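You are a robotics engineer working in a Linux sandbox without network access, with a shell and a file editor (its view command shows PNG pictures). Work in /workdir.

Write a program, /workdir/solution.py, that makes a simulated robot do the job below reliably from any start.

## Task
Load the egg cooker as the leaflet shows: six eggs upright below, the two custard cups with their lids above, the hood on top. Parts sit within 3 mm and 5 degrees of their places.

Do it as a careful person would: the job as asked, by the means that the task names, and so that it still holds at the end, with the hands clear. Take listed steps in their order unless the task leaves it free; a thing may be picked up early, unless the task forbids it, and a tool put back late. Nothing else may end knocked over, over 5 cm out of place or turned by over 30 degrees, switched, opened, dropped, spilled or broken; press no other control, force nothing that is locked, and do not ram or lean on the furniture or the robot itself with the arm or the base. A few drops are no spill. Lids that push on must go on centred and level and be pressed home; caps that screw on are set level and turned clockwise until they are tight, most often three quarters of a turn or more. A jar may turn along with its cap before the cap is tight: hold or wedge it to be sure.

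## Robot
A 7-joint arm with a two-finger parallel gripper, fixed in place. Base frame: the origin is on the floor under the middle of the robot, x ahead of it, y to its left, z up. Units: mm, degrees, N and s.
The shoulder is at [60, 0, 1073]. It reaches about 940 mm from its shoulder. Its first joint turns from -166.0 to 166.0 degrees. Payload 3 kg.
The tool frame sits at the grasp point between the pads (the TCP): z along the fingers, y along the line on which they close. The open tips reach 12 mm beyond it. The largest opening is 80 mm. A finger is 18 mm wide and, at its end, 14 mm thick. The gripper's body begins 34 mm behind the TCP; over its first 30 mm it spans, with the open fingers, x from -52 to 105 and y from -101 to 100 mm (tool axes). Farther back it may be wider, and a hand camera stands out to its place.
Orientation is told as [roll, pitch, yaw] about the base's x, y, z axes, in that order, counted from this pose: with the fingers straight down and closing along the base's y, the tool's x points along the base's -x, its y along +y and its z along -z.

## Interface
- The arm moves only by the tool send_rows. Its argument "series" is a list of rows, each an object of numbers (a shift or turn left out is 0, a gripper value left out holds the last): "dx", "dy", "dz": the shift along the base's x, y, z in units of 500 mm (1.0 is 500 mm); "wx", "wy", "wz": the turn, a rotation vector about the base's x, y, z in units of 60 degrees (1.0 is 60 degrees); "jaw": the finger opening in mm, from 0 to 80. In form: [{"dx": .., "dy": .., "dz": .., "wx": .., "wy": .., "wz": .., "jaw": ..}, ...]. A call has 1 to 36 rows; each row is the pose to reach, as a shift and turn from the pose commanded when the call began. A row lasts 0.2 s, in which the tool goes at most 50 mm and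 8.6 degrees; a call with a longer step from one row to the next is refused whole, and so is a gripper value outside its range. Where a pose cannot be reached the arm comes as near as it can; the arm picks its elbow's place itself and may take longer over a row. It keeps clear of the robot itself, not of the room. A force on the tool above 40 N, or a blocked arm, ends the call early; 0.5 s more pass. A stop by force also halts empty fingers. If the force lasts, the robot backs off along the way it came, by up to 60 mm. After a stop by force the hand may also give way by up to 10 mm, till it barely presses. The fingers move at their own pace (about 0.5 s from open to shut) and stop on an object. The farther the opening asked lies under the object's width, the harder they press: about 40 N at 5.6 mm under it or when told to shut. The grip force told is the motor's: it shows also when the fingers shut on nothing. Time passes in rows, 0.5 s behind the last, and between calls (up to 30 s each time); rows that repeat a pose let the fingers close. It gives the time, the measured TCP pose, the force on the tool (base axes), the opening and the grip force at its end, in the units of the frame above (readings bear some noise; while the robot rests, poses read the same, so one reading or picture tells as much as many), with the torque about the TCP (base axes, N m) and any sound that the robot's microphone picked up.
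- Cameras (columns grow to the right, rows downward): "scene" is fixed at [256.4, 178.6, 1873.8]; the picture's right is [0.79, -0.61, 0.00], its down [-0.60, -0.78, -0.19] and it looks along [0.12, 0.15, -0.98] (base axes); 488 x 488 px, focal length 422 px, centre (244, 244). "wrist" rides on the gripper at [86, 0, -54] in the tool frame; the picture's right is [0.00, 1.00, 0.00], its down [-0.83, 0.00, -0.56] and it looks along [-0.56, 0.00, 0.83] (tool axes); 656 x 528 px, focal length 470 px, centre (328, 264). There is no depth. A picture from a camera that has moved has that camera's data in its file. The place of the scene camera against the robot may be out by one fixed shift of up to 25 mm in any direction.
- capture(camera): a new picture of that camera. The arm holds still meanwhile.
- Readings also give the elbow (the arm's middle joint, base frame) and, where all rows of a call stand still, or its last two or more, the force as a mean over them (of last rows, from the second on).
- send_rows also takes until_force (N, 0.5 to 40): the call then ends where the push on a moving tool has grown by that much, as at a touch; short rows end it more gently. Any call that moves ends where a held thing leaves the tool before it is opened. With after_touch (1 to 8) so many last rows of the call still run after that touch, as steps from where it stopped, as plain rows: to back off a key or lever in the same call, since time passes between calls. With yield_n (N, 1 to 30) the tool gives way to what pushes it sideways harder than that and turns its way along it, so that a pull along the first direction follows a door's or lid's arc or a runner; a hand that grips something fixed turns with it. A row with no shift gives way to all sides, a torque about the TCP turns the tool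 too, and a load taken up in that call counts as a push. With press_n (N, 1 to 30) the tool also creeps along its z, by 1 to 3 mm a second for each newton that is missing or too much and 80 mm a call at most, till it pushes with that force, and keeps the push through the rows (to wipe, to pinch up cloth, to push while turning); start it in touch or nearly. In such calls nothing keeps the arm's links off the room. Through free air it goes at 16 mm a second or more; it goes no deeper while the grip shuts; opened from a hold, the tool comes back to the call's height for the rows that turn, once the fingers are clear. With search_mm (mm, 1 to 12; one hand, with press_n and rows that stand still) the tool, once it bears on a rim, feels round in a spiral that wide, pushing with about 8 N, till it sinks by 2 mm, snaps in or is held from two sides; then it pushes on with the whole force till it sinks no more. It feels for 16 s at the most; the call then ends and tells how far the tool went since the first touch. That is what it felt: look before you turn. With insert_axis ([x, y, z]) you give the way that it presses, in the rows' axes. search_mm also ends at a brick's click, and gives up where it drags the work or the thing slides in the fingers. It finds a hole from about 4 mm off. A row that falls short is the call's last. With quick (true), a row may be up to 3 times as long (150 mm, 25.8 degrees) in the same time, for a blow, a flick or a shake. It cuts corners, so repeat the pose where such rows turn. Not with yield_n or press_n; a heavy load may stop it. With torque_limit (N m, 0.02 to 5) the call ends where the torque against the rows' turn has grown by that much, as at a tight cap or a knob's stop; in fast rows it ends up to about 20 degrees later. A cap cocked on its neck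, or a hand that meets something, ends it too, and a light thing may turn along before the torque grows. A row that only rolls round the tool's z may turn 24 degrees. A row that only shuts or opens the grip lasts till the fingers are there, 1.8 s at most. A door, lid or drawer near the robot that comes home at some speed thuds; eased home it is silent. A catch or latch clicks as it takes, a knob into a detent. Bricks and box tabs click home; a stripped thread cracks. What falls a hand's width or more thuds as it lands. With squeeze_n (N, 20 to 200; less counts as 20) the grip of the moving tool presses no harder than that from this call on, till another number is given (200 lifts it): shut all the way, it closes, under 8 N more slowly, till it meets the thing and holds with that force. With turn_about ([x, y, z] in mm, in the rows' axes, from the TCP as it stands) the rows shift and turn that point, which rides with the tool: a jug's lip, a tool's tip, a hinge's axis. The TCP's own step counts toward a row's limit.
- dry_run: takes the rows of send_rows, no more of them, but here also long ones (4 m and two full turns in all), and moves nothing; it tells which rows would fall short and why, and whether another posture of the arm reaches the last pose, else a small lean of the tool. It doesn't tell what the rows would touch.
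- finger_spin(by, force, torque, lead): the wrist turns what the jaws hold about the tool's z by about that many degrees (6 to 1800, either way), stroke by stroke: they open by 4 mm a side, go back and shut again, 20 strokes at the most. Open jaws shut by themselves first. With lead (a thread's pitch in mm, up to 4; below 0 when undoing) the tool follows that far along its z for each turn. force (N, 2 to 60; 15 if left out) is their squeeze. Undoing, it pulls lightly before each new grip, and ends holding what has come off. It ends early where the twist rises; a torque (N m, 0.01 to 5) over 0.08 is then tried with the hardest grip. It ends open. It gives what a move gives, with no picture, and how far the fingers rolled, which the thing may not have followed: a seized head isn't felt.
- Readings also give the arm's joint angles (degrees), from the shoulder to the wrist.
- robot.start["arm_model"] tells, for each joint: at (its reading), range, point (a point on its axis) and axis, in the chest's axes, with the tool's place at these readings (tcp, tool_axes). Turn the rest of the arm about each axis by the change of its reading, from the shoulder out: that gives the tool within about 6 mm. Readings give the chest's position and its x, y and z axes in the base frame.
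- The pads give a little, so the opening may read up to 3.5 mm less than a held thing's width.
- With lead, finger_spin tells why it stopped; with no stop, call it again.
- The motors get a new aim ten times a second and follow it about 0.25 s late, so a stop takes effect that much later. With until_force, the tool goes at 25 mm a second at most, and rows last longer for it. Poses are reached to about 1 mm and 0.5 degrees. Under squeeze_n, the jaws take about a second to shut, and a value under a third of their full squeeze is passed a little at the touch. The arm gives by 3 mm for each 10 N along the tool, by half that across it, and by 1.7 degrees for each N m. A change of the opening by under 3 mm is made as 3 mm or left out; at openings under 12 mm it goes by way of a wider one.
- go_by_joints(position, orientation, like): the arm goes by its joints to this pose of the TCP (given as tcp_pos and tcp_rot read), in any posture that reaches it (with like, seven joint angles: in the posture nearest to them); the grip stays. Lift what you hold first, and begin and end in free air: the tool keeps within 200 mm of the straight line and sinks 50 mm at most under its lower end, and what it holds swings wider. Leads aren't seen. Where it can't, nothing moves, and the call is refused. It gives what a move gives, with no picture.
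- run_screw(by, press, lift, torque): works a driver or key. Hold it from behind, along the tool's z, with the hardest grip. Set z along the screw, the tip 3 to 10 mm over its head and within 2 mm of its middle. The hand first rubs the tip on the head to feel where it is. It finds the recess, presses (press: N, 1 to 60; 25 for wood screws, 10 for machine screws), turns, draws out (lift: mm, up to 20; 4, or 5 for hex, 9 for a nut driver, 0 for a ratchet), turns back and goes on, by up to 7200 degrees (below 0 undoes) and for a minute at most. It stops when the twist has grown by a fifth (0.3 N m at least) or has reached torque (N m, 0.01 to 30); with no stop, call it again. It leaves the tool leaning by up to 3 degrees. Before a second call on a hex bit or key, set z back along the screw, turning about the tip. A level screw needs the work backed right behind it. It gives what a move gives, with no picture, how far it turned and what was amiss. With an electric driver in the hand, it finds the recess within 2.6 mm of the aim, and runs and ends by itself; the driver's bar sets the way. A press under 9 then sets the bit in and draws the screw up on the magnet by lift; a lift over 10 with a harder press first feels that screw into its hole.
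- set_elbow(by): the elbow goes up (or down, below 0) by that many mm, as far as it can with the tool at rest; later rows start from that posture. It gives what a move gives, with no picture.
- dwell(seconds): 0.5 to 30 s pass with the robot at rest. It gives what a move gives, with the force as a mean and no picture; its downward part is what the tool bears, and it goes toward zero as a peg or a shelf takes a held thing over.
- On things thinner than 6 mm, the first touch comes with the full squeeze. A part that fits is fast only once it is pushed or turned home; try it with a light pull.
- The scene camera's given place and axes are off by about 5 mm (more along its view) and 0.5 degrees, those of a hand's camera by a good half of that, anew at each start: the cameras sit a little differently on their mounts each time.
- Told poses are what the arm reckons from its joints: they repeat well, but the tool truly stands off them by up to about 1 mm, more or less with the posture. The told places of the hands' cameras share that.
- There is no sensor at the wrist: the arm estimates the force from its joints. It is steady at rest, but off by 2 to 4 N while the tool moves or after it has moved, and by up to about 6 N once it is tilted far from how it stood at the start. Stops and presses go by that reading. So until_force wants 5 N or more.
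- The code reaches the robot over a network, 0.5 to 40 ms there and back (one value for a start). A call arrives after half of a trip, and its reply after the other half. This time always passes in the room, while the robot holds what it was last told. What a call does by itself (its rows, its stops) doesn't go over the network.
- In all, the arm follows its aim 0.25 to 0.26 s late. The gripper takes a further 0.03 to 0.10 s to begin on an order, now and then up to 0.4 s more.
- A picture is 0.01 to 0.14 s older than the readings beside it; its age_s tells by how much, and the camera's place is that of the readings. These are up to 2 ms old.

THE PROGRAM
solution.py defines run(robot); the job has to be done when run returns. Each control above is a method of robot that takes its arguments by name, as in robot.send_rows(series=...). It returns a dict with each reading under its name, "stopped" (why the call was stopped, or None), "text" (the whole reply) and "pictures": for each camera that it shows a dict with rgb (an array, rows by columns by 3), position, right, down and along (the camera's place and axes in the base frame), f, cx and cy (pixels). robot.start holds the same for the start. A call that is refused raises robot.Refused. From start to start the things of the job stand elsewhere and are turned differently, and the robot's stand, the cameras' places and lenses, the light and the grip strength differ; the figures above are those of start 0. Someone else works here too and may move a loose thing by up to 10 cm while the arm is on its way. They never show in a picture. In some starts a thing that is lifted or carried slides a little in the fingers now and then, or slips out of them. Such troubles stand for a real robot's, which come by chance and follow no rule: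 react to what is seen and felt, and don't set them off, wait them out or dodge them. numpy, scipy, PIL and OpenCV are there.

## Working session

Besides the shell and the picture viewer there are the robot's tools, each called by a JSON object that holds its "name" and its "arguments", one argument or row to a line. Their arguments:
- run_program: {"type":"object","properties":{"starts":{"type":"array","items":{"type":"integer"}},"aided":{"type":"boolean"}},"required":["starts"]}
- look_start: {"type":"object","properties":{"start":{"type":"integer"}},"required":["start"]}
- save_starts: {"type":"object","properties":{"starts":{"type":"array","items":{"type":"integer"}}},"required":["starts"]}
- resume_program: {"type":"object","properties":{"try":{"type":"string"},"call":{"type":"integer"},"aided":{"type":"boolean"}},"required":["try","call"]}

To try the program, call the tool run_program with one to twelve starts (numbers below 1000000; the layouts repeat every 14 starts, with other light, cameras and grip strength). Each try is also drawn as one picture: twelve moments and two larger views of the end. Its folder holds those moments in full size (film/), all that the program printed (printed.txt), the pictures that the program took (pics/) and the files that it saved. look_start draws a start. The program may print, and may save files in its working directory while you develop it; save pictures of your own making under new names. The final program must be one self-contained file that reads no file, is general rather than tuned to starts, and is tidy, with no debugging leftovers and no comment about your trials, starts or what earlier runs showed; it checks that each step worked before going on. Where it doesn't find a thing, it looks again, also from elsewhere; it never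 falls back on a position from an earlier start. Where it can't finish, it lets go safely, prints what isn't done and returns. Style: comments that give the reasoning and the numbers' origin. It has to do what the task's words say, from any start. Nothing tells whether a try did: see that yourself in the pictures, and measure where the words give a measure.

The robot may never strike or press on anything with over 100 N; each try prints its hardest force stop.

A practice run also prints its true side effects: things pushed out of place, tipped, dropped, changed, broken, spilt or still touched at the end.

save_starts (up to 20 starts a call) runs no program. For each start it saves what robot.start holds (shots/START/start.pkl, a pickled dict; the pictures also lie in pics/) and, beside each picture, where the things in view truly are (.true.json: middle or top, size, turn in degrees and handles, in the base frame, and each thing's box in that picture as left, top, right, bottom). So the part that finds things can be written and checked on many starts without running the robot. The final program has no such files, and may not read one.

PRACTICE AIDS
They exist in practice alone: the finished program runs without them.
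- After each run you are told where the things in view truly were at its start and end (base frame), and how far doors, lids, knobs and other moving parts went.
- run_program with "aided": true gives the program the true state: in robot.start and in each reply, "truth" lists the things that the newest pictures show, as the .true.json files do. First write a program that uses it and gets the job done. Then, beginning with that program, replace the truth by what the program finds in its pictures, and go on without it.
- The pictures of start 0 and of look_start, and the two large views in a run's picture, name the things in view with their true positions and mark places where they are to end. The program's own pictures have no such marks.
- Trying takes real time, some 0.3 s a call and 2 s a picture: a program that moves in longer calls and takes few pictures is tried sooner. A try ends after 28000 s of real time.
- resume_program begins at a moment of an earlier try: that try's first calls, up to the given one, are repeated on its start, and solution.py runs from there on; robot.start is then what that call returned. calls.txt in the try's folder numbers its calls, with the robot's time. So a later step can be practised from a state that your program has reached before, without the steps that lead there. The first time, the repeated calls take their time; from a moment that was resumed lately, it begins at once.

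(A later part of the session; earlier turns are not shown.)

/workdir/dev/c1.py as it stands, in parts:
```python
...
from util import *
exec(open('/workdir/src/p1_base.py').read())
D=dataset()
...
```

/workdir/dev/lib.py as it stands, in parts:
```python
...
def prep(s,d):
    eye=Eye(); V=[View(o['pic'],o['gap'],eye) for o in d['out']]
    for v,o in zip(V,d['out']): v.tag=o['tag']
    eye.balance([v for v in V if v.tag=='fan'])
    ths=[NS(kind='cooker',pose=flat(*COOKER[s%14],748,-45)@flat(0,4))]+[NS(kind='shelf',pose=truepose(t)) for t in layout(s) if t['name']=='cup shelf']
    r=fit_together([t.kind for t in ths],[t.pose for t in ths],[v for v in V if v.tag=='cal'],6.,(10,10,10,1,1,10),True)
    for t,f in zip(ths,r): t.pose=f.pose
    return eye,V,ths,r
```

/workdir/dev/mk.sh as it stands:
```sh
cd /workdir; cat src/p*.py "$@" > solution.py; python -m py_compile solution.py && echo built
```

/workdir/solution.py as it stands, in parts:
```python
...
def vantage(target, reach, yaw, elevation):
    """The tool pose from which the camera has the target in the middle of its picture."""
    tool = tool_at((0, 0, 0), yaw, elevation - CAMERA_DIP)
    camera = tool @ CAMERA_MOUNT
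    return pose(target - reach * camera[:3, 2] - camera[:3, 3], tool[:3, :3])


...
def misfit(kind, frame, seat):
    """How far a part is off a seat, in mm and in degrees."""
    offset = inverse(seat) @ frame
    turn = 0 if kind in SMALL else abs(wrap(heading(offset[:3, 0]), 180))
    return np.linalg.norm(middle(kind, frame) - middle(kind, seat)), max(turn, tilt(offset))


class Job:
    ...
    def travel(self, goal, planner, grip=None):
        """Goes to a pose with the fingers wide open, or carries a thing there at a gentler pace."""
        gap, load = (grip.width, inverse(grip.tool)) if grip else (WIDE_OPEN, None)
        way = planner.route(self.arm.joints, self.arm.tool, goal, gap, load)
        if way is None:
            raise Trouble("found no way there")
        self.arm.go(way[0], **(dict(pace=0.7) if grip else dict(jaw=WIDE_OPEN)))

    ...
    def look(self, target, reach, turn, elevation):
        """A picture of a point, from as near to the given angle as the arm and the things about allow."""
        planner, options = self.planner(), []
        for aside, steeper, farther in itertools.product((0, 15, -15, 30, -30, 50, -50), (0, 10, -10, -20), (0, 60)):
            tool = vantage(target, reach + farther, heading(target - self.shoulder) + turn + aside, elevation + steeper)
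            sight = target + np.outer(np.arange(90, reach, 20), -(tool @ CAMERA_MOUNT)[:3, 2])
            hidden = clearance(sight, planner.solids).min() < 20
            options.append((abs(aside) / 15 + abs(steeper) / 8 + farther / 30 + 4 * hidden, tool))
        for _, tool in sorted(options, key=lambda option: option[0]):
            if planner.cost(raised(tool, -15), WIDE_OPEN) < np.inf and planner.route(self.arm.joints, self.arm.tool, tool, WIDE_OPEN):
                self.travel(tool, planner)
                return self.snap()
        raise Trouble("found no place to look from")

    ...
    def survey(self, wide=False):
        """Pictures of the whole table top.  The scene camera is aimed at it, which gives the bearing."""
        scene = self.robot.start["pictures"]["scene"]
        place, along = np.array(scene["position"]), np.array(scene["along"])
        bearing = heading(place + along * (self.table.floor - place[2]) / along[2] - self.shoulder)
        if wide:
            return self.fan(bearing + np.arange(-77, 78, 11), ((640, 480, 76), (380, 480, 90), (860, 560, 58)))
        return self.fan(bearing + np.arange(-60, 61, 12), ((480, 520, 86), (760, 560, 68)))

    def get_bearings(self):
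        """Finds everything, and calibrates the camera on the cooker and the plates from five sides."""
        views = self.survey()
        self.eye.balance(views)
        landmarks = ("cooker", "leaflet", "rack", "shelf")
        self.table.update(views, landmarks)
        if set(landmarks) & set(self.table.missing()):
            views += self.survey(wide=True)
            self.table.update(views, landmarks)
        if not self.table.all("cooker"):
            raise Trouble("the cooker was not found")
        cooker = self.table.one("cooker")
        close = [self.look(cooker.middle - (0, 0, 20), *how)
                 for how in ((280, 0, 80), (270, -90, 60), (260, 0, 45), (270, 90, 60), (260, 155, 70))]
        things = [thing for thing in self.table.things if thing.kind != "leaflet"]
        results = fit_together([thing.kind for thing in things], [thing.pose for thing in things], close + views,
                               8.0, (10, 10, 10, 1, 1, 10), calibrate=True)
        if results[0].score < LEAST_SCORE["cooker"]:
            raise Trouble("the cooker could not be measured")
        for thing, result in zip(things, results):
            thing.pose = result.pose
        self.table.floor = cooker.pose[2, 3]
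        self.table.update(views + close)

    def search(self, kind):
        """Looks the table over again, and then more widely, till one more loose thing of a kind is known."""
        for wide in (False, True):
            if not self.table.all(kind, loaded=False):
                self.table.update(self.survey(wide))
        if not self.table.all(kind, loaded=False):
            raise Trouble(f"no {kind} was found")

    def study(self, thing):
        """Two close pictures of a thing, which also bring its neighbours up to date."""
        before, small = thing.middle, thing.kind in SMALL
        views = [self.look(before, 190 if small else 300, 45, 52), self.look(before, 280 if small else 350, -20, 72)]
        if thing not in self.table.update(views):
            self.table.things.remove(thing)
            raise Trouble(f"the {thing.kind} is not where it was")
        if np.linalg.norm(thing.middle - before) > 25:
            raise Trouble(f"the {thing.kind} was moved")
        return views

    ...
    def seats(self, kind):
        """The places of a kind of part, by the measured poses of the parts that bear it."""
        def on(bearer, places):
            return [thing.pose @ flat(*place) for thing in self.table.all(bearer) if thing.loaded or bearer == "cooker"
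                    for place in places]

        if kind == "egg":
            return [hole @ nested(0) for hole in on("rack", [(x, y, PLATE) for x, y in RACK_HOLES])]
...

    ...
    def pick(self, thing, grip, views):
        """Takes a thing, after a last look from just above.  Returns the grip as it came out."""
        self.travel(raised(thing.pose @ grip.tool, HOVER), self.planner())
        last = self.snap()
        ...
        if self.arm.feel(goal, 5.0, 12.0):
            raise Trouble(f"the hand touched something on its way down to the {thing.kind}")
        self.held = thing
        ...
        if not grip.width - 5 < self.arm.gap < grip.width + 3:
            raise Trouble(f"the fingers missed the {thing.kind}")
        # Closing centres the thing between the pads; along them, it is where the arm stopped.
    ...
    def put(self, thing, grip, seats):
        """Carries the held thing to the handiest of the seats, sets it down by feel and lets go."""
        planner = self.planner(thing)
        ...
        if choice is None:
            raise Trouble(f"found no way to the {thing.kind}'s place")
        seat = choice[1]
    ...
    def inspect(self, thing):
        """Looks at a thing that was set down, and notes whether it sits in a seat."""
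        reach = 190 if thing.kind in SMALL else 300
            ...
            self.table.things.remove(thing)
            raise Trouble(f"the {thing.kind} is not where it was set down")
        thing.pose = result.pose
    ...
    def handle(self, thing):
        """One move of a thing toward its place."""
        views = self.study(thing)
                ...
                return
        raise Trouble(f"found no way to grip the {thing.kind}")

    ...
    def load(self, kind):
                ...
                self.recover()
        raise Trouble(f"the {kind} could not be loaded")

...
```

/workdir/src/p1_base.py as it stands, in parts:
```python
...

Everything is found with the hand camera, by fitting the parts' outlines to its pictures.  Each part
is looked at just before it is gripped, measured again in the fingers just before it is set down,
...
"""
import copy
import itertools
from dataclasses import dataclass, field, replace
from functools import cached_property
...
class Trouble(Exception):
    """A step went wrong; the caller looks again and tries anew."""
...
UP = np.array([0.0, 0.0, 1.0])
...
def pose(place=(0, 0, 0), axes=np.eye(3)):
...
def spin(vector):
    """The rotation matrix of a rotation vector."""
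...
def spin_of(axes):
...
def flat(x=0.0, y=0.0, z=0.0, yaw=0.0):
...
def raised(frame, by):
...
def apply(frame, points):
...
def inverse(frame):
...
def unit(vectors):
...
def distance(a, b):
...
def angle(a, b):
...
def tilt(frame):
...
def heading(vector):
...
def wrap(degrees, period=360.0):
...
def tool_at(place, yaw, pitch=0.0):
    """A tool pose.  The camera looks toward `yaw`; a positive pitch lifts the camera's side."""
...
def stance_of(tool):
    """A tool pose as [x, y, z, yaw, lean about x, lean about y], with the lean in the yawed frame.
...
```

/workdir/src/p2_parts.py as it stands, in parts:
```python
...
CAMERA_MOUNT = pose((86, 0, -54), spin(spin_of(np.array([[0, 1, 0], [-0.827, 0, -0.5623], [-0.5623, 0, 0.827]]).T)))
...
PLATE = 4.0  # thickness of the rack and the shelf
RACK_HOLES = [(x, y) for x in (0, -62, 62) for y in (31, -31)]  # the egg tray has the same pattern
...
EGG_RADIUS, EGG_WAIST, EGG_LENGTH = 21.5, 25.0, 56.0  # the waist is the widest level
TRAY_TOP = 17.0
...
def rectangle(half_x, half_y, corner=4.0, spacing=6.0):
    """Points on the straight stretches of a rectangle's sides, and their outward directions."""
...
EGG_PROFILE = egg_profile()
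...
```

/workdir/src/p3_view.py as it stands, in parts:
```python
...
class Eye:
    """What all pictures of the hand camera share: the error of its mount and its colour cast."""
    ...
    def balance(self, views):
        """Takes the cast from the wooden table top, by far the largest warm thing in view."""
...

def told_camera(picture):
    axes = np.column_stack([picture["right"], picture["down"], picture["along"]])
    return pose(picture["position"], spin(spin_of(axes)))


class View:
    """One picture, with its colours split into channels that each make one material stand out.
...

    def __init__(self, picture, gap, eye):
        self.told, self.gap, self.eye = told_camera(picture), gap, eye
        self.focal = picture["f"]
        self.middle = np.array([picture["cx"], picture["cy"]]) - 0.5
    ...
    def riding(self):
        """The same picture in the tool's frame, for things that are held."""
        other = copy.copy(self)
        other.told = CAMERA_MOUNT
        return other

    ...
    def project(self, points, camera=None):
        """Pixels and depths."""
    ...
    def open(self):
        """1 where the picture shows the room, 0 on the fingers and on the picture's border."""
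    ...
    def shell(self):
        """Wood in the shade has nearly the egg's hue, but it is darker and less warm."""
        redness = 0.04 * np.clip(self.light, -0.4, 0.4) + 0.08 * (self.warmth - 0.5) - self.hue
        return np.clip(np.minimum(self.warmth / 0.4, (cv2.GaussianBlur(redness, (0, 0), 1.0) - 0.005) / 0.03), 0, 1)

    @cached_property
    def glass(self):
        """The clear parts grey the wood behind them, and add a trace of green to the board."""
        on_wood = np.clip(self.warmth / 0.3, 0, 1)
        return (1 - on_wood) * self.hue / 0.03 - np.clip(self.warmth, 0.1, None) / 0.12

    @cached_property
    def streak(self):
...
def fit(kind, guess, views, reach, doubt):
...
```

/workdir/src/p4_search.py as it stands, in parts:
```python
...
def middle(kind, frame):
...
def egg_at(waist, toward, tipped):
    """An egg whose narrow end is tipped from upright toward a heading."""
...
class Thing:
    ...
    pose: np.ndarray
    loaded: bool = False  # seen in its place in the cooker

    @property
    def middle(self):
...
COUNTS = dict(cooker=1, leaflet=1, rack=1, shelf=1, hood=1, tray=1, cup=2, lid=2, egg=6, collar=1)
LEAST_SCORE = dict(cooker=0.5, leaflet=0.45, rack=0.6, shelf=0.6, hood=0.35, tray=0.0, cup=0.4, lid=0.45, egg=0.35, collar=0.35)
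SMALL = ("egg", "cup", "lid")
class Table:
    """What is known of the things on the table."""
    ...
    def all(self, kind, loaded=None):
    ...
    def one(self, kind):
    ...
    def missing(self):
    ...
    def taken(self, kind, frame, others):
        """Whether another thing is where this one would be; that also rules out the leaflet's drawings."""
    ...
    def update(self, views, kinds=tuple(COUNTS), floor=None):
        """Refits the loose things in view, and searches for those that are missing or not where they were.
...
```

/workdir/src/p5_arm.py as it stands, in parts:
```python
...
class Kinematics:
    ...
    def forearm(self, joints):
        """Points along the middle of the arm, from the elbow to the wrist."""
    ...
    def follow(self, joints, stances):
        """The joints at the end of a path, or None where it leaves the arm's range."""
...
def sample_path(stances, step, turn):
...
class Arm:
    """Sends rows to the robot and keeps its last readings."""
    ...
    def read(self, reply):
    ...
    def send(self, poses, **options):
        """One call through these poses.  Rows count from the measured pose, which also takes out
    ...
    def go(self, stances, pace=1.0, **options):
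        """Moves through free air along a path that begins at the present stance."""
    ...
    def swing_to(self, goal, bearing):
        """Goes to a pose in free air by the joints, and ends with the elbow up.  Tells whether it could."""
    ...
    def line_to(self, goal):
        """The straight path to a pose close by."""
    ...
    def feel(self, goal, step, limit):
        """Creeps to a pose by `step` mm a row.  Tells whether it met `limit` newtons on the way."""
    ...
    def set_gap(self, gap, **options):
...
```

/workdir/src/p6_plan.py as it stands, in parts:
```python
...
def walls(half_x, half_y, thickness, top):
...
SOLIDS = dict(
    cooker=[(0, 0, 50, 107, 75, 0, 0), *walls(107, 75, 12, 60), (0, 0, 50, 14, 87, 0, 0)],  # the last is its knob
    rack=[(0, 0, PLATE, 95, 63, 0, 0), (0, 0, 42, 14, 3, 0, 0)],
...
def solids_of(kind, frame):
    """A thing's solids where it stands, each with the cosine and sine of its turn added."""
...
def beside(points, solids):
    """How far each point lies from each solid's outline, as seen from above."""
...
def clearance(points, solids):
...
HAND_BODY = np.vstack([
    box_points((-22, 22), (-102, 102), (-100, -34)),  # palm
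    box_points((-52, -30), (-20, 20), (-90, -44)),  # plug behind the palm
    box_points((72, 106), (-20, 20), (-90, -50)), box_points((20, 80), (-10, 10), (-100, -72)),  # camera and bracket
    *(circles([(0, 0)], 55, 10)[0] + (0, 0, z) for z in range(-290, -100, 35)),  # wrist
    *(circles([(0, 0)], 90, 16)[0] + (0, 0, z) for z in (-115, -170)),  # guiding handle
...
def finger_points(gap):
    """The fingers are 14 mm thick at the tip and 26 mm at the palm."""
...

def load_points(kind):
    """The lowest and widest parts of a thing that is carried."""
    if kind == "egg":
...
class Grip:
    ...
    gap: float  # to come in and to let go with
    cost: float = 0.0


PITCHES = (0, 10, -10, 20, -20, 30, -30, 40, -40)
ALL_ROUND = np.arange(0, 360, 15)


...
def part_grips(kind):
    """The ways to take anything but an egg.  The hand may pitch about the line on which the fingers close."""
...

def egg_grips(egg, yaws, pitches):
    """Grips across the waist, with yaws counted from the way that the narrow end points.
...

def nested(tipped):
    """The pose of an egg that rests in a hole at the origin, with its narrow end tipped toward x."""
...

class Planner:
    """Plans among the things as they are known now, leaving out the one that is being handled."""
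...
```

```bash
cd /workdir && python - <<'E'
import re
def sub(f,a,b,n=1):
    s=open(f).read(); assert s.count(a)>=1,(f,a); open(f,'w').write(s.replace(a,b) if n==0 else s.replace(a,b,n))
f='src/p3_view.py'
sub(f,'''def told_camera(picture):
    axes = np.column_stack([picture["right"], picture["down"], picture["along"]])
    return pose(picture["position"], spin(spin_of(axes)))


''','')
sub(f,'''    def __init__(self, picture, gap, eye):
        self.told, self.gap, self.eye = told_camera(picture), gap, eye
''','''    def __init__(self, picture, tool, gap, eye):
        # The camera's place is taken from the tool's reading, so that seeing and moving share its error.
        axes = np.column_stack([picture["right"], picture["down"], picture["along"]])
        self.told = pose((tool @ CAMERA_MOUNT)[:3, 3], spin(spin_of(axes)))
        self.gap, self.eye = gap, eye
        self.cooker = None  # its pose, once it is known
''')
sub(f,'''        other.told = CAMERA_MOUNT
''','''        other.told, other.cooker = CAMERA_MOUNT, None
''')
sub(f,'''        """Wood in the shade has nearly the egg's hue, but it is darker and less warm."""
        redness = 0.04 * np.clip(self.light, -0.4, 0.4) + 0.08 * (self.warmth - 0.5) - self.hue
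        return np.clip(np.minimum(self.warmth / 0.4, (cv2.GaussianBlur(redness, (0, 0), 1.0) - 0.005) / 0.03), 0, 1)
''','''        """Wood in the shade has nearly the egg's hue, but it is darker and less warm.

        Within the cooker's rim there is no wood, but the green tab tints the eggs, so more hue is allowed there.
        """
        redness = 0.04 * np.clip(self.light, -0.4, 0.4) + 0.08 * (self.warmth - 0.5) - self.hue
        if self.cooker is not None:
            pixels, depth = self.project(apply(self.cooker, rectangle(104, 72)[0] + (0, 0, 60)))
            if depth.min() > 10:
                redness += 0.1 * cv2.fillConvexPoly(np.zeros_like(redness), cv2.convexHull(pixels.astype(np.int32)), 1)
        return np.clip(np.minimum(self.warmth / 0.4, (cv2.GaussianBlur(redness, (0, 0), 1.0) - 0.005) / 0.03), 0, 1)
''')
f='src/p1_base.py'
sub(f,'import copy\n','import copy\nimport heapq\n')
f='src/p6_plan.py'
sub(f,"cooker=[(0, 0, 50, 107, 75, 0, 0), *walls(107, 75, 12, 60), (0, 0, 50, 14, 87, 0, 0)],","cooker=[(0, 0, 50, 107, 75, 0, 0), *walls(107, 75, 9, 52), *walls(107, 75, 5, 60),\n            (0, 0, 50, 14, 87, 0, 0)],")
s=open(f).read()
a=s.index('def egg_grips'); b=s.index('def nested')
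s=s[:a]+'''def egg_grips(egg):
    """The ways to take an egg; best is across its waist.  Yaws count from the way that its narrow end points.

    The TCP stays a little behind the waist, to keep the fingertips off the plate that the egg sits in.
    """
    level = inverse(egg_at((0, 0, 0), 0, tilt(egg) if tilt(egg) > 20 else 0))
    grips = []
    for yaw, pitch, roll, behind in itertools.product(ALL_ROUND, PITCHES, (0, 12, -12), (4, 8)):
        tool = level @ tool_at((0, 0, 0), yaw, pitch) @ pose(axes=spin((roll, 0, 0)))
        askew = tool[2, 1]  # how far the fingers close along the egg's axis
        spread = (EGG_PROFILE[:, 1] - EGG_WAIST) * askew + np.outer((-1, 1), EGG_PROFILE[:, 0]) * np.sqrt(1.001 - askew ** 2)
        tool = tool @ flat(0, (spread.max() + spread.min()) / 2, -behind)
        width, cost = np.ptp(spread), 5 * abs(askew) + (behind - 4) / 2
        grips += [Grip(tool, width, width + 10, cost), Grip(tool, width, width + 6, cost + 1)]
    return grips


'''+s[b:]
a=s.index('class Planner')
s=s[:a]+'''def lean_cost(tool):
    lean = angle(tool[:3, 2], -UP)
    return (lean / 25) ** 2 if lean < 50 else np.inf


class Planner:
    """Plans among the things as they are known now, leaving out those that are to be moved."""

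    def __init__(self, kinematics, table, *left_out):
        self.kinematics = kinematics
        self.solids = np.vstack([(0, 0, table.floor, 2000, 2000, 0, 0, 1, 0)]
                                + [solids_of(thing.kind, thing.pose) for thing in table.things if thing not in left_out])
        self.costs = {}

    def stance(self, tool):
        """The last joint lets the yaw range from 119 degrees right of the arm's bearing to 209 left."""
        stance = stance_of(tool)
        straight = heading(stance[:3] - self.kinematics.shoulder) + 45
        stance[3] = straight + wrap(stance[3] - straight)
        return stance

    def cost(self, tool, gap):
        """How awkward a pose is: 0 if roomy, upright and easily reached, infinite if it can't be taken."""
        key = (np.round(tool * 50).astype(int).tobytes(), gap)
        if key not in self.costs:
            self.costs[key] = self.judge(tool, gap)
        return self.costs[key]

    def judge(self, tool, gap):
        stance, slack = self.stance(tool), self.kinematics.slack(tool)
        twist = abs(stance[3] - heading(stance[:3] - self.kinematics.shoulder) - 45)
        if twist > 150 or slack < 0:
            return np.inf
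        away = beside(tool[None, :3, 3], self.solids)[0]
        # The least room, and the room that is as good as more, is 1.5 and 7 mm for the fingers, 6 and 25 for the rest.
        pinch = (7 - clearance(apply(tool, finger_points(gap)), self.solids[away < 110]).min()) / 5.5
        if pinch <= 1:
            near = self.solids[away < 150 + 5 * angle(tool[:3, 2], -UP)]
            pinch = max(pinch, (25 - clearance(apply(tool, HAND_BODY), near).min()) / 19, 0)
        if pinch > 1:
            return np.inf
        return 4 * pinch ** 2 + lean_cost(tool) + (twist / 130) ** 4 + max(1 - slack / 40, 0) ** 2 * 3

    def route(self, joints, start, goal, gap, load=np.zeros((0, 3))):
        """A path up, across and down, and the joints at its end, or None.

        `load` are points of what is held, in the tool's frame.  They pass 25 mm over everything, as
        the thing may slide in the fingers, and the hand passes 15 mm over.
        """
        points = np.vstack([HAND_BODY[::2], finger_points(gap), load + (0, 0, 10)])
        start, end = self.stance(start), self.stance(goal)
        inward = np.r_[unit(self.kinematics.shoulder[:2] - (start + end)[:2] / 2), np.zeros(4)]
        ways = []
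        for detour in (0, 100, 200):  # toward the robot, round the leaflet
            across = np.array([start, *([(start + end) / 2 + detour * inward] if detour else []), end])
            across[:, 2] = max(start[2], end[2])
            rise = 0.0
            for tool in sample_path([across[0], *across], 25.0, 10.0):
                placed = apply(tool, points)
                under = beside(placed, self.solids) < self.solids[:, 6] + 15
                rise = max(rise, ((self.solids[:, 2] + self.solids[:, 6] + 15 - placed[:, 2:]) * under).max())
            across[:, 2] += rise
            ways.append((rise + detour, [start, *across, end]))
            if rise < 150:
                break
        for _, path in sorted(ways, key=lambda way: way[0]):
            reached = self.kinematics.follow(joints, path)
            if reached is not None and clearance(self.kinematics.forearm(reached), self.solids).min() > 75:
                return path, reached
        return None

    def best_seat(self, joints, start, kind, grip, seats):
        """The handiest seat that the gripped thing can be taken to, or None."""
        costs = [self.cost(seat @ grip.tool, grip.gap) for seat in seats]
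        for index in np.argsort(costs)[:6]:
            goal = seats[index] @ grip.tool
            if costs[index] < np.inf and self.route(joints, start, goal, grip.width, grip.load(kind)):
                return seats[index]
        return None

    def best_grip(self, joints, start, thing, grips, seats):
        """The grip that is handiest at both ends of the move, or None.

        The seats are all alike but for place and yaw, so a grip has the same lean at each.  That
        gives a cheap first estimate, which is firmed up step by step only for the leading grip.
        """
        queue = [(grip.cost + lean_cost(thing.pose @ grip.tool) + lean_cost(seats[0] @ grip.tool), index, 0)
                 for index, grip in enumerate(grips)]
        heapq.heapify(queue)
        effort = 0
        while queue and queue[0][0] < np.inf and effort < 400:
            total, index, step = heapq.heappop(queue)
            grip, tool = grips[index], thing.pose @ grips[index].tool
            if step == 0:
                heapq.heappush(queue, (total + self.cost(tool, grip.gap) - lean_cost(tool), index, 1))
            elif step == 1:
                there = min(self.cost(seat @ grip.tool, grip.gap) for seat in seats)
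                heapq.heappush(queue, (total + there - lean_cost(seats[0] @ grip.tool), index, 2))
                effort += 1
            else:
                way = self.route(joints, start, tool, grip.gap)
                if way and self.best_seat(way[1], tool, thing.kind, grip, seats) is not None:
                    return grip
                effort += 5
        return None


'''
s=s.replace('''def load_points(kind):
    """The lowest and widest parts of a thing that is carried."""''','''def load_points(kind):
    """The lowest and widest parts of a thing."""''')
s=s.replace('''    cost: float = 0.0

''','''    cost: float = 0.0

    def load(self, kind):
        return apply(inverse(self.tool), load_points(kind))

''',1)
open(f,'w').write(s)
sub('dev/lib.py',"View(o['pic'],o['gap'],eye)","View(o['pic'],o['tool'],o['gap'],eye)")
E
cat > src/p7_job.py <<'E'
# ----------------------------------------------------------------------------------------------
# The job
# ----------------------------------------------------------------------------------------------

ORDER = ("rack", "egg", "collar", "shelf", "cup", "lid", "hood")
CAMERA_DIP = 55.8  # how steeply the camera looks down while the fingers are upright
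WIDE_OPEN = 80.0
HOVER = 70.0  # at this height over its grip, a thing is in the picture

# What bears each kind of part, and where on it.
BEARERS = dict(
    rack=("cooker", [flat(z=46)]),
    egg=("rack", [flat(x, y, PLATE) @ nested(0) for x, y in RACK_HOLES]),
    collar=("cooker", [flat(z=52)]),
    shelf=("collar", [flat(z=52)]),
    cup=("shelf", [flat(-53, 0, PLATE), flat(53, 0, PLATE)]),
    lid=("cup", [flat(z=34)]),
    hood=("shelf", [flat(z=PLATE)]),
)
# The squeeze in N: the least that the jaws give for what is frail, more where a thing's weight has a lever.
SQUEEZE = dict(rack=60, egg=20, collar=60, shelf=60, cup=30, lid=40, hood=60)
# How high over its seat a part is measured in the fingers: clear of all that it must then pass.
LAST_LOOK = dict(rack=30, egg=55, collar=60, shelf=28, cup=48, lid=22, hood=78)


def vantage(target, reach, yaw, elevation):
    """The tool pose from which the camera has the target in the middle of its picture."""
    tool = tool_at((0, 0, 0), yaw, elevation - CAMERA_DIP)
    camera = tool @ CAMERA_MOUNT
    return pose(target - reach * camera[:3, 2] - camera[:3, 3], tool[:3, :3])


def turned(seats, kind):
    """The seats in each turn that is the same to the part."""
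    return [seat @ flat(yaw=yaw) for seat in seats for yaw in (ALL_ROUND if kind in SMALL else (0, 180))]


def misfit(kind, frame, seat):
    """How far a part is off a seat, in mm and in degrees."""
    offset = inverse(seat) @ frame
    turn = 0 if kind in SMALL else abs(wrap(heading(offset[:3, 0]), 180))
    return np.linalg.norm(middle(kind, frame) - middle(kind, seat)), max(turn, tilt(offset))


class Job:
    def __init__(self, robot):
        self.robot, self.arm, self.eye, self.table = robot, Arm(robot), Eye(), Table()
        self.shoulder = self.arm.kinematics.shoulder
        self.held = None  # the thing in the fingers, and its grip
        self.bay = None  # the rack's first place, which is free and level once the rack is loaded

    # ----- Moving and looking

    def planner(self, *left_out):
        return Planner(self.arm.kinematics, self.table, *left_out)

    def snap(self):
        view = View(self.robot.capture(camera="wrist")["pictures"]["wrist"], self.arm.tool, self.arm.gap, self.eye)
        view.cooker = next((cooker.pose for cooker in self.table.all("cooker")), None)
        return view

    def travel(self, goal):
        """Goes to a pose with the fingers wide open, or carries the held thing there at a gentler pace."""
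        if self.held:
            thing, grip = self.held
            way = self.planner(thing).route(self.arm.joints, self.arm.tool, goal, grip.width, grip.load(thing.kind))
        else:
            way = self.planner().route(self.arm.joints, self.arm.tool, goal, WIDE_OPEN)
        if way is None:
            raise Trouble("found no way there")
        self.arm.go(way[0], **(dict(pace=0.7) if self.held else dict(jaw=WIDE_OPEN)))

    def rise(self, by, pace=0.5):
        self.arm.go(self.arm.line_to(raised(self.arm.tool, by)), pace)

    def look(self, target, reach, turn, elevation):
        """A picture of a point, from as near to the given angle as the arm and the things about allow."""
        planner, options = self.planner(), []
        for aside, steeper, farther in itertools.product((0, 15, -15, 30, -30, 50, -50), (0, 10, -10, -20), (0, 60)):
            tool = vantage(target, reach + farther, heading(target - self.shoulder) + turn + aside, elevation + steeper)
            sight = target + np.outer(np.arange(90, reach, 20), -(tool @ CAMERA_MOUNT)[:3, 2])
            hidden = clearance(sight, planner.solids).min() < 20
            options.append((abs(aside) / 15 + abs(steeper) / 8 + farther / 30 + 4 * hidden, tool))
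        for _, tool in sorted(options, key=lambda option: option[0]):
            if planner.cost(raised(tool, -15), WIDE_OPEN) < np.inf and planner.route(self.arm.joints, self.arm.tool, tool, WIDE_OPEN):
                self.travel(tool)
                return self.snap()
        raise Trouble("found no place to look from")

    def overlook(self, bearing, radius, reach, elevation):
        """Goes high over the table by the joints, which also brings the elbow back up.  Tells whether it could."""
        self.arm.go(self.arm.line_to(raised(self.arm.tool, max(1120 - self.arm.tool[2, 3], 0))), jaw=WIDE_OPEN)
        target = apply(flat(*self.shoulder[:2], self.table.floor, bearing), (radius, 0, 0))
        return self.arm.swing_to(vantage(target, reach, bearing, elevation), bearing)

    def survey(self, wide=False):
        """Pictures of the whole table top.  The scene camera is aimed at it, which gives the bearing."""
        scene = self.robot.start["pictures"]["scene"]
        place, along = np.array(scene["position"]), np.array(scene["along"])
        bearing = heading(place + along * (self.table.floor - place[2]) / along[2] - self.shoulder)
        turns = np.arange(-77, 78, 11) if wide else np.arange(-60, 61, 12)
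        rings = ((640, 480, 76), (380, 480, 90), (860, 560, 58)) if wide else ((480, 520, 86), (760, 560, 68))
        if self.arm.joints[0] > bearing:
            turns = -turns
        return [self.snap() for turn, ring in zip(turns, itertools.cycle(rings)) if self.overlook(bearing + turn, *ring)]

    def get_bearings(self):
        """Finds everything, and calibrates the camera on the cooker and the plates from five sides."""
        views = self.survey()
        self.eye.balance(views)
        landmarks = ("cooker", "leaflet", "rack", "shelf")
        self.table.update(views, landmarks)
        if set(landmarks) & set(self.table.missing()):
            views += self.survey(wide=True)
            self.table.update(views, landmarks)
        if not self.table.all("cooker"):
            raise Trouble("the cooker was not found")
        cooker = self.table.one("cooker")
        close = [self.look(cooker.middle - (0, 0, 20), *how)
                 for how in ((280, 0, 80), (270, -90, 60), (260, 0, 45), (270, 90, 60), (260, 155, 70))]
        things = [thing for thing in self.table.things if thing.kind != "leaflet"]
        results = fit_together([thing.kind for thing in things], [thing.pose for thing in things], close + views,
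                               8.0, (10, 10, 10, 1, 1, 10), calibrate=True)
        if results[0].score < LEAST_SCORE["cooker"]:
            raise Trouble("the cooker could not be measured")
        for thing, result in zip(things, results):
            thing.pose = result.pose
        self.table.floor = cooker.pose[2, 3]
        self.table.update(views + close)

    def search(self, kind):
        """Looks the table over again, and then more widely, till one more loose thing of a kind is known."""
        for wide in (False, True):
            if not self.table.all(kind, loaded=False):
                self.table.update(self.survey(wide))
        if not self.table.all(kind, loaded=False):
            raise Trouble(f"no {kind} was found")

    def study(self, thing):
        """Two close pictures of a thing, which also bring its neighbours up to date."""
        before, small = thing.middle, thing.kind in SMALL
        views = [self.look(before, 190 if small else 300, 45, 52), self.look(before, 280 if small else 350, -20, 72)]
        if thing not in self.table.update(views):
            self.table.things.remove(thing)
            raise Trouble(f"the {thing.kind} is not where it was")
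        if np.linalg.norm(thing.middle - before) > 25:
            raise Trouble(f"the {thing.kind} was moved")
        return views

    # ----- Where things belong

    def seats(self, kind):
        """The places of a kind of part, by the measured poses of the parts that bear it."""
        bearer, places = BEARERS[kind]
        return [thing.pose @ place for thing in self.table.all(bearer) if thing.loaded or bearer == "cooker" for place in places]

    def vacant(self, thing, seats):
        others = [other.middle for other in self.table.all(thing.kind) if other is not thing]
        return [seat for seat in seats if all(np.linalg.norm(middle(thing.kind, seat) - spot) > 35 for spot in others)]

    def destinations(self, thing):
        """Where a thing may go next, as lists of poses, the best list first."""
        seats = self.vacant(thing, self.seats(thing.kind))
        if thing.kind != "egg":
            return [turned(seats, thing.kind)]
        # The holes beside the tab are hard to reach once they have neighbours, so they come first.
        choices = [turned([seat for seat in seats if distance(seat, self.table.one("rack").pose) < 50], "egg"), turned(seats, "egg")]
        tipped = tilt(thing.pose)
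        if tipped > 5:
            # The hand can't turn an egg by 90 degrees so near the table, but a hole holds it part way up.
            holes = [tray.pose @ flat(x, y, TRAY_TOP) for tray in self.table.all("tray") for x, y in RACK_HOLES]
            holes += [seat @ inverse(nested(0)) for seat in seats]
            for left in sorted({max(tipped - gain, 0) for gain in (55, 30, 0)}):
                places = [hole @ flat(yaw=yaw) @ nested(left) for hole in holes for yaw in ALL_ROUND[::2]]
                choices.append([place for place in self.vacant(thing, places) if left < tipped or distance(place, thing.pose) > 50])
        return choices if tipped < 60 else choices[2:]

    def plan(self, thing, destinations, *left_out):
        """The first list of poses that the thing can be taken to, and the grip for it; or None."""
        planner = self.planner(thing, *left_out)
        grips = egg_grips(thing.pose) if thing.kind == "egg" else part_grips(thing.kind)
        for seats in filter(None, destinations):
            grip = planner.best_grip(self.arm.joints, self.arm.tool, thing, grips, seats)
            if grip:
                return grip, seats
        return None

    # ----- Handling

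    def pick(self, thing, grip, views):
        """Takes a thing, after a last look from just above."""
        self.travel(raised(thing.pose @ grip.tool, HOVER))
        last = self.snap()
        result = fit(thing.kind, thing.pose, views + [last], 3.0, (3, 3, 3, 2, 2, 2))
        if result.agree[-1] < 0.6 * LEAST_SCORE[thing.kind] * result.sought[-1]:
            raise Trouble(f"the {thing.kind} was moved")
        thing.pose = result.pose
        goal = thing.pose @ grip.tool
        self.arm.send([raised(goal, HOVER)] * 3, jaw=grip.gap)
        if self.arm.feel(goal, 5.0, 12.0):
            raise Trouble(f"the hand touched something on its way down to the {thing.kind}")
        self.arm.set_gap(0, squeeze_n=SQUEEZE[thing.kind])
        if not grip.width - 5 < self.arm.gap < grip.width + 3:
            self.arm.set_gap(grip.gap)
            raise Trouble(f"the fingers missed the {thing.kind}")
        # Closing centres the thing between the pads; along them, it is where the arm stopped.
        error = inverse(goal) @ self.arm.tool
        self.held = thing, replace(grip, tool=grip.tool @ flat(error[0, 3], 0, error[2, 3]))

    def regauge(self):
        """Measures the held thing in the fingers, since it may have slid.

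        Too little of an egg shows for that, but its hole centres it.
        """
        thing, grip = self.held
        view = self.snap().riding()
        result = fit(thing.kind, inverse(grip.tool), [view], 8.0, (4, 0.5, 4, 1, 2, 0.5))
        if result.score > 0.3 and thing.kind != "egg":
            self.held = thing, replace(grip, tool=inverse(result.pose))

    def put(self, seats):
        """Carries the held thing to the handiest of the seats, sets it down by feel and lets go."""
        thing, grip = self.held
        seat = self.planner(thing).best_seat(self.arm.joints, self.arm.tool, thing.kind, grip, seats)
        if seat is None:
            raise Trouble(f"found no way to the {thing.kind}'s place")
        self.rise(12, pace=0.15)
        self.travel(raised(seat @ grip.tool, LAST_LOOK[thing.kind]))
        self.regauge()
        goal = seat @ self.held[1].tool
        self.arm.go(self.arm.line_to(raised(goal, LAST_LOOK[thing.kind])), pace=0.2)
        if not self.arm.feel(raised(goal, 14), 5.0, 10.0):
            self.arm.feel(raised(goal, -4), 1.0, 7.0)
        self.let_go()

    def let_go(self):
        thing, grip = self.held
        thing.pose = self.arm.tool @ inverse(grip.tool)
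        self.arm.set_gap(grip.gap)
        self.held = None
        self.rise(60)

    def inspect(self, thing):
        """Looks at a thing that was set down, and notes whether it sits in a seat."""
        reach = 190 if thing.kind in SMALL else 300
        views = [self.look(thing.middle, reach, turn, 52) for turn in (-40, 45)]
        result = locate(thing.kind, thing.pose, views, 5.0)
        if result.score < 0.1:
            raise Trouble(f"the {thing.kind} is not where it was set down")
        thing.pose = result.pose
        shift, turn = min(misfit(thing.kind, thing.pose, seat) for seat in self.seats(thing.kind))
        thing.loaded = shift < 2.3 and turn < 3.5 or (thing.kind != "egg" and shift < 5)

    def advance(self, thing):
        """One move of a thing toward its place."""
        views = self.study(thing)
        plan = self.plan(thing, self.destinations(thing))
        if plan is None:
            raise Trouble(f"found no way to grip the {thing.kind}")
        self.pick(thing, plan[0], views)
        self.put(plan[1])
        self.inspect(thing)

    def recover(self):
        if self.held:
            thing, grip = self.held
            if self.arm.gap > grip.width - 5 and "left the tool" not in (self.arm.stopped or ""):
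                self.put([thing.pose])
                return
            self.held = None
        self.rise(60)

    def load(self, kind):
        for _ in range(3 * COUNTS[kind] + 6):
            if len(self.table.all(kind, loaded=True)) == COUNTS[kind]:
                return
            thing = None
            try:
                self.search(kind)
                thing = min(self.table.all(kind, loaded=False), key=lambda thing: (thing.setbacks, tilt(thing.pose) > 20))
                self.advance(thing)
            except Trouble as trouble:
                print(trouble)
                if thing:
                    thing.setbacks += 1
                self.recover()
        raise Trouble(f"the {kind} could not be loaded")


def run(robot):
    job = Job(robot)
    job.get_bearings()
    for kind in ORDER:
        job.load(kind)
E
python - <<'E'
f='/workdir/src/p4_search.py'; s=open(f).read()
s=s.replace("    loaded: bool = False  # seen in its place in the cooker\n","    loaded: bool = False  # seen in its place in the cooker\n    setbacks: int = 0  # how often handling it has failed\n"); open(f,'w').write(s)
E
cat > dev/hook.py <<'E'


# ---- development logging
import pickle, time, traceback
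LOG=[]; TRUTH={}
KINDS={'egg rack':'rack','egg':'egg','steam collar':'collar','cup shelf':'shelf','custard cup':'cup','cup lid':'lid','steam hood':'hood'}
SIZE=dict(rack=42,egg=56,collar=63,shelf=36,cup=40,lid=26,hood=91)
np.set_printoptions(precision=1,suppress=True,linewidth=200)
NOTES=open('notes.txt','w')
def note(*a): print(f'[{len([l for l in LOG if l[0] not in ("state","view")])}|p{Spy.pics}]',*a,file=NOTES,flush=True)
class Spy:
    pics=0
    def __init__(s,r): s.r=r; s.start=r.start; s.Refused=r.Refused; s.truth=[]
    def __getattr__(s,n):
        def call(**k):
            try: r=getattr(s.r,n)(**k)
            except s.r.Refused as e: note('REFUSED',n,str(e)[:200]); raise
            if n=='capture': Spy.pics+=1; s.truth=r.get('truth',[])
            LOG.append((n,k,{a:b for a,b in r.items() if a!='pictures'}))
            if r.get('stopped') and 'as much as was asked' not in r['stopped']: note('  STOP:',str(r['stopped'])[:60],r['tcp_pos'],r['force'],'gap',r['finger_gap'])
            return r
        return call
def versus(job,kind,frame):
    if kind not in SIZE: return ''
    c=apply(frame,(0,0,SIZE[kind]/2)); T=[t for t in job.robot.truth if KINDS.get(t['name'])==kind]
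    if not T: return ''
    t=min(T,key=lambda t:np.linalg.norm(c-t['centre']))
    return f"true-est {np.array(t['centre'])-c} tilt {t['tilt']}/{tilt(frame):.1f}"+('' if kind in SMALL else f" dyaw {wrap(t['yaw']-heading(frame[:,0]),180):.1f}")
def after(cls,name,fn):
    old=getattr(cls,name)
    def new(self,*a,**k):
        try: r=old(self,*a,**k)
        except Trouble as e:
            if not hasattr(e,'seen'): e.seen=1; note('TROUBLE in',name,e); state(self)
            raise
        fn(self,r,*a,**k); return r
    setattr(cls,name,new)
LAST=[None]; _ft=fit_together
def fit_together(*a,**k):
    r=_ft(*a,**k); LAST[0]=r[0]; return r
_loc=locate
def locate(*a,**k):
    r=_loc(*a,**k); LAST[0]=r; return r
def sc(): return 'sc '+' '.join('%.2f/%d'%(a/max(b,1),b) for a,b in zip(LAST[0].agree,LAST[0].sought))
def state(j): LOG.append(('state',{},dict(things=[(t.kind,t.pose.copy(),t.loaded) for t in j.table.things],floor=j.table.floor,pics=Spy.pics,tool=j.arm.tool,joints=j.arm.joints)))
after(Job,'snap',lambda j,v:LOG.append(('view',{},dict(n=Spy.pics,tool=j.arm.tool,gap=j.arm.gap,cooker=v.cooker,truth=j.robot.truth,held=j.held and (j.held[0].kind,j.held[1].tool)))))
after(Job,'get_bearings',lambda j,r:(note('bearings fix',j.eye.fix[:3,3],'floor %.1f'%j.table.floor,'missing',j.table.missing()),state(j)))
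after(Job,'study',lambda j,r,t:(note('study',t.kind,t.middle,'tilt %.0f'%tilt(t.pose),versus(j,t.kind,t.pose)),state(j)))
after(Job,'pick',lambda j,r,t,g,v:note(' pick',sc(),'stance',j.arm.stance[3:],'gap %.1f/%.1f'%(j.arm.gap,g.width),'q3 %.0f'%j.arm.joints[2]))
_rg=Job.regauge
def regauge(j):
    t,g=j.held; _rg(j); r=j.held[1]
    note(' hand',sc(),'slid',middle(t.kind,inverse(r.tool))-middle(t.kind,inverse(g.tool)),spin_of(r.tool[:3,:3].T@g.tool[:3,:3]),versus(j,t.kind,j.arm.tool@inverse(r.tool)))
Job.regauge=regauge
_lg=Job.let_go
def let_go(j):
    t,g=j.held; f=j.arm.tool@inverse(g.tool); s=min(j.seats(t.kind) or [pose()],key=lambda s:distance(s,f)); note(' drop off-seat',middle(t.kind,f)-middle(t.kind,s),'stance',j.arm.stance[3:],'force',j.arm.force); _lg(j)
Job.let_go=let_go
def _ins(j,r,t):
    s=min(j.seats(t.kind) or [pose()],key=lambda s:distance(s,t.pose)); note(' check',t.loaded,sc(),'off',middle(t.kind,t.pose)-middle(t.kind,s),'%.1f'%misfit(t.kind,t.pose,s)[1],versus(j,t.kind,t.pose)); state(j)
after(Job,'inspect',_ins)
for _n in('put','advance','search','load','recover'): after(Job,_n,lambda *a,**k:None)
_init=Job.__init__; JOB=[]
def init(j,r): _init(j,r); JOB.append(j)
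Job.__init__=init
_run=run
def run(robot):
    t0=time.process_time()
    try: _run(Spy(robot))
    except Exception: note(traceback.format_exc()[-900:]); print('CRASH')
    note('cpu %.0f'%(time.process_time()-t0)); pickle.dump(dict(log=LOG,fix=JOB[0].eye.fix,cast=JOB[0].eye.cast,model={k:v for k,v in robot.start.items() if k!='pictures'}),open('log.pkl','wb'))
E
sh dev/mk.sh dev/hook.py
```

```text
built
```

{"name": "run_program", "arguments": {
  "starts": [1],
  "aided": true
}}

```text
start 1: the program ran to its end; ended at 563 s after 273 calls; force stops 0; side effects: none; picture: runs/012_start1/film.png
truly, at the start (base frame, mm): egg rack middle [98.0, 515.0, 769.0], turned -45.0 degrees; egg middle [477.0, 84.0, 782.0], turned -45.0 degrees; egg middle [494.0, 202.0, 776.0], turned -71.0 degrees; egg middle [752.0, 20.0, 762.0], turned 31.0 degrees; egg middle [633.0, 94.0, 776.0], turned -163.0 degrees; egg middle [565.0, -4.0, 782.0], turned -45.0 degrees; egg middle [600.0, 166.0, 776.0], turned 42.0 degrees; steam collar middle [231.0, 684.0, 779.0], turned -131.0 degrees; cup shelf middle [310.0, 281.0, 766.0], turned -45.0 degrees; custard cup middle [264.0, 508.0, 768.0], turned -68.0 degrees; cup lid middle [174.0, 378.0, 761.0], turned 10.0 degrees; custard cup middle [547.0, 292.0, 768.0], turned -45.0 degrees; cup lid middle [402.0, 121.0, 761.0], turned -34.0 degrees; steam hood middle [743.0, 251.0, 793.0], turned -114.0 degrees
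truly, at the end (base frame, mm): egg rack middle [424.0, 395.0, 815.0], turned -45.0 degrees; egg middle [359.0, 417.0, 814.0], turned 85.0 degrees; egg middle [490.0, 373.0, 814.0], turned -148.0 degrees; egg middle [402.0, 460.0, 814.0], turned -20.0 degrees; egg middle [446.0, 416.0, 814.0], turned 166.0 degrees; egg middle [446.0, 329.0, 813.0], turned 30.0 degrees; egg middle [402.0, 373.0, 815.0], turned 105.0 degrees; steam collar middle [422.0, 395.0, 831.0], turned -45.0 degrees; cup shelf middle [310.0, 281.0, 766.0], turned -45.0 degrees; custard cup middle [264.0, 508.0, 768.0], turned -68.0 degrees; cup lid middle [174.0, 378.0, 761.0], turned 10.0 degrees; custard cup middle [547.0, 292.0, 768.0], turned -45.0 degrees; cup lid middle [402.0, 121.0, 761.0], turned -34.0 degrees; steam hood middle [744.0, 251.0, 793.0], turned -114.0 degrees; black work board middle [380.0, 352.0, 752.0], turned -45.0 degrees; egg cooker middle [420.0, 392.0, 778.0], turned -45.0 degrees
found no way to grip the shelf
found no way to grip the shelf
found no way to grip the shelf
found no way to grip the shelf
found no way to grip the shelf
found no way to grip the shelf
found no way to grip the shelf
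found no way to grip the shelf
found no way to grip the shelf
CRASH
```

```bash
cd /workdir && grep -v "study shelf\|no way" runs/012_start1/notes.txt | cut -c1-170 | head -70
```

```text
[33|p16] bearings fix [ 1.2  0.9 -6.7] floor 749.3 missing []
[37|p18] study rack [ 97.8 515.  752.6] tilt 0 true-est [ 0.2  0.  -0.6] tilt 0/0.2 dyaw -0.1
[42|p19]  pick sc 0.94/178 0.88/211 0.94/163 stance [135.    0.    0.1] gap 5.6/6.0 q3 -10
[45|p20]  hand sc 0.66/88 slid [-0.3  0.1  0.1] [-0.  -0.1 -0. ] true-est [ 0.5 -0.3  0.1] tilt 0/0.4 dyaw -0.1
[48|p20]  drop off-seat [ 0.1  0.4 -1. ] stance [135.1  -0.1   0.1] force [-0.9 -0.7  0.3]
[55|p22]  check True sc 0.56/168 0.57/152 off [ 1.   0.2 -1. ] 0.1 true-est [-1.2  0.  -0.2] tilt 0/0.2 dyaw -0.1
[59|p24] study egg [633.3  94.2 773.9] tilt 1 true-est [-0.3 -0.2 -0.9] tilt 0/0.8
[64|p25]  pick sc 0.96/96 0.97/96 0.97/96 stance [76.  -0.1 10.5] gap 42.0/43.0 q3 -36
[67|p26]  hand sc 0.90/38 slid [0. 0. 0.] [0. 0. 0.] true-est [ 0.1 -0.1 -1.1] tilt 1/0.3
[70|p26]  drop off-seat [-0.   0.1  0.6] stance [44.9 -0.1 10. ] force [-2.1 -2.3  2.4]
[76|p28]  check True sc 0.74/96 0.79/96 off [-0.   0.   0.4] 1.7 true-est [-0.2 -0.  -1.2] tilt 0/1.7
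[80|p30] study egg [600.7 166.2 774.3] tilt 1 true-est [-0.7 -0.3 -1.3] tilt 0/0.7
[85|p31]  pick sc 0.95/96 0.97/96 0.98/96 stance [-18.5  -0.3   0.1] gap 42.0/43.0 q3 -42
[88|p32]  hand sc 0.80/34 slid [0. 0. 0.] [0. 0. 0.] true-est [-0.5 -1.1 -1.4] tilt 1/0.3
[91|p32]  drop off-seat [0.  0.3 1.2] stance [45.  -0.3  0.1] force [-1.5 -2.4  2.3]
[97|p34]  check True sc 0.89/96 0.89/96 off [0.1 0.  0.6] 1.5 true-est [-0.4 -0.1 -0.4] tilt 0/1.4
[101|p36] study egg [566.   -3.6 780. ] tilt 1 true-est [-1.  -0.5 -1. ] tilt 0/0.6
[106|p37]  pick sc 0.98/96 0.97/96 0.98/96 stance [15.3 -0.3  0.3] gap 42.0/43.0 q3 -37
[109|p38]  hand sc 0.72/40 slid [0. 0. 0.] [0. 0. 0.] true-est [ 0.3 -0.6 -1.7] tilt 0/0.4
[112|p38]  drop off-seat [ 0.   0.2 -0.7] stance [90.1 -0.3 -0. ] force [-0.1 -1.3  2.8]
[118|p40]  check True sc 0.94/96 0.94/96 off [ 0.2 -0.3 -0.8] 1.0 true-est [-0.5  0.1 -1.2] tilt 0/0.8
[122|p42] study egg [477.9  84.1 779.8] tilt 1 true-est [-0.9 -0.1 -0.8] tilt 0/0.5
[127|p43]  pick sc 0.98/96 0.98/96 0.98/96 stance [50.9 -0.2  0.6] gap 41.6/43.0 q3 -28
[131|p44]  hand sc 0.60/37 slid [0. 0. 0.] [0. 0. 0.] true-est [ 0.5 -0.3 -0.9] tilt 0/0.3
[134|p44]  drop off-seat [-0.3  0.2  0.6] stance [-179.9    0.2   -0.1] force [ 0.3 -2.9  2.8]
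[141|p46]  check True sc 0.96/96 0.91/96 off [ 0.2 -0.2  0.7] 1.3 true-est [-0.7  0.3 -1.3] tilt 1/1.2
[145|p48] study egg [494.9 201.5 774. ] tilt 1 true-est [-0.9  0.4 -1. ] tilt 0/0.7
[150|p49]  pick sc 0.94/96 0.96/96 0.96/96 stance [77.1 -0.1  0.4] gap 42.0/43.0 q3 -28
[153|p50]  hand sc 0.73/35 slid [0. 0. 0.] [0. 0. 0.] true-est [ 0.1 -0.1 -0.8] tilt 1/0.2
[156|p50]  drop off-seat [-0.4  0.  -0.5] stance [-0.1 -0.3  0. ] force [-0.5 -3.1  2.6]
[162|p52]  check True sc 0.88/96 0.90/96 off [ 0.1 -0.2 -0.2] 0.8 true-est [-0.2  0.  -0.8] tilt 1/0.7
[166|p54] study egg [750.5  22.3 763.3] tilt 92 true-est [-0.   0.3 -1.2] tilt 90/91.7
[172|p55]  pick sc 0.70/96 0.72/96 0.82/96 stance [121.5   2.7 -22.1] gap 41.3/43.0 q3 -21
[176|p56]  hand sc 0.90/53 slid [0. 0. 0.] [0. 0. 0.] true-est [-1.1 -0.5 -0.9] tilt 33/36.7
[179|p56]  drop off-seat [ 118.2 -332.7  -31.7] stance [15.3 -0.  35. ] force [-1.2 -2.3  3. ]
[185|p58]  check False sc 0.91/96 0.97/96 off [ 116.7 -333.4  -32.4] 39.4 true-est [-1.  -0.4 -0.9] tilt 38/39.5
[189|p60] study egg [562.9  -3.8 779.2] tilt 38 true-est [-1.1 -0.7 -0.6] tilt 38/38.4
[194|p61]  pick sc 0.98/96 0.98/96 0.95/96 stance [ 14.8   0.1 -20.2] gap 41.3/43.0 q3 -46
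[197|p62]  hand sc 0.95/37 slid [0. 0. 0.] [0. 0. 0.] true-est [-0.1 -1.1 -1. ] tilt 1/0.4
[200|p62]  drop off-seat [-0.1  0.5  0.7] stance [90.2 -0.4 18.5] force [-0.3 -2.5  2.9]
[206|p64]  check True sc 0.93/96 0.83/96 off [-0.1 -0.2  0.9] 1.4 true-est [-0.1 -0.6 -1.5] tilt 1/1.5
[210|p66] study collar [231.6 683.8 799.2] tilt 0 true-est [-0.5  0.2 -1.7] tilt 0/0.3 dyaw 0.0
[215|p67]  pick sc 0.58/229 0.49/236 0.48/153 stance [48.9  0.   0. ] gap 8.8/9.0 q3 -47
[218|p68]  hand sc 0.54/28 slid [ 1.1  0.2 -1.4] [ 1.9 -0.8  0.2] true-est [-1.1 -0.4 -3.1] tilt 0/2.0 dyaw 0.3
[221|p68]  drop off-seat [0.7 0.4 3.6] stance [135.2   1.9   0.3] force [-1.2 -2.6  1. ]
[228|p70]  check True sc 0.27/217 0.26/217 off [-0.4  0.3  1.1] 2.4 true-est [-1.1 -0.8 -2.7] tilt 0/2.4 dyaw -0.5
[273|p88] TROUBLE in load the shelf could not be loaded
[273|p88] Traceback (most recent call last):
  File "solution.py", line 1569, in run
    try: _run(Spy(robot))
         ~~~~^^^^^^^^^^^^
  File "solution.py", line 1500, in run
    job.load(kind)
    ~~~~~~~~^^^^^^
  File "solution.py", line 1532, in new
    try: r=old(self,*a,**k)
           ~~~^^^^^^^^^^^^^
  File "solution.py", line 1493, in load
    raise Trouble(f"the {kind} could not be loaded")
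<run_path>.Trouble: the shelf could not be loaded

[273|p88] cpu 29
```

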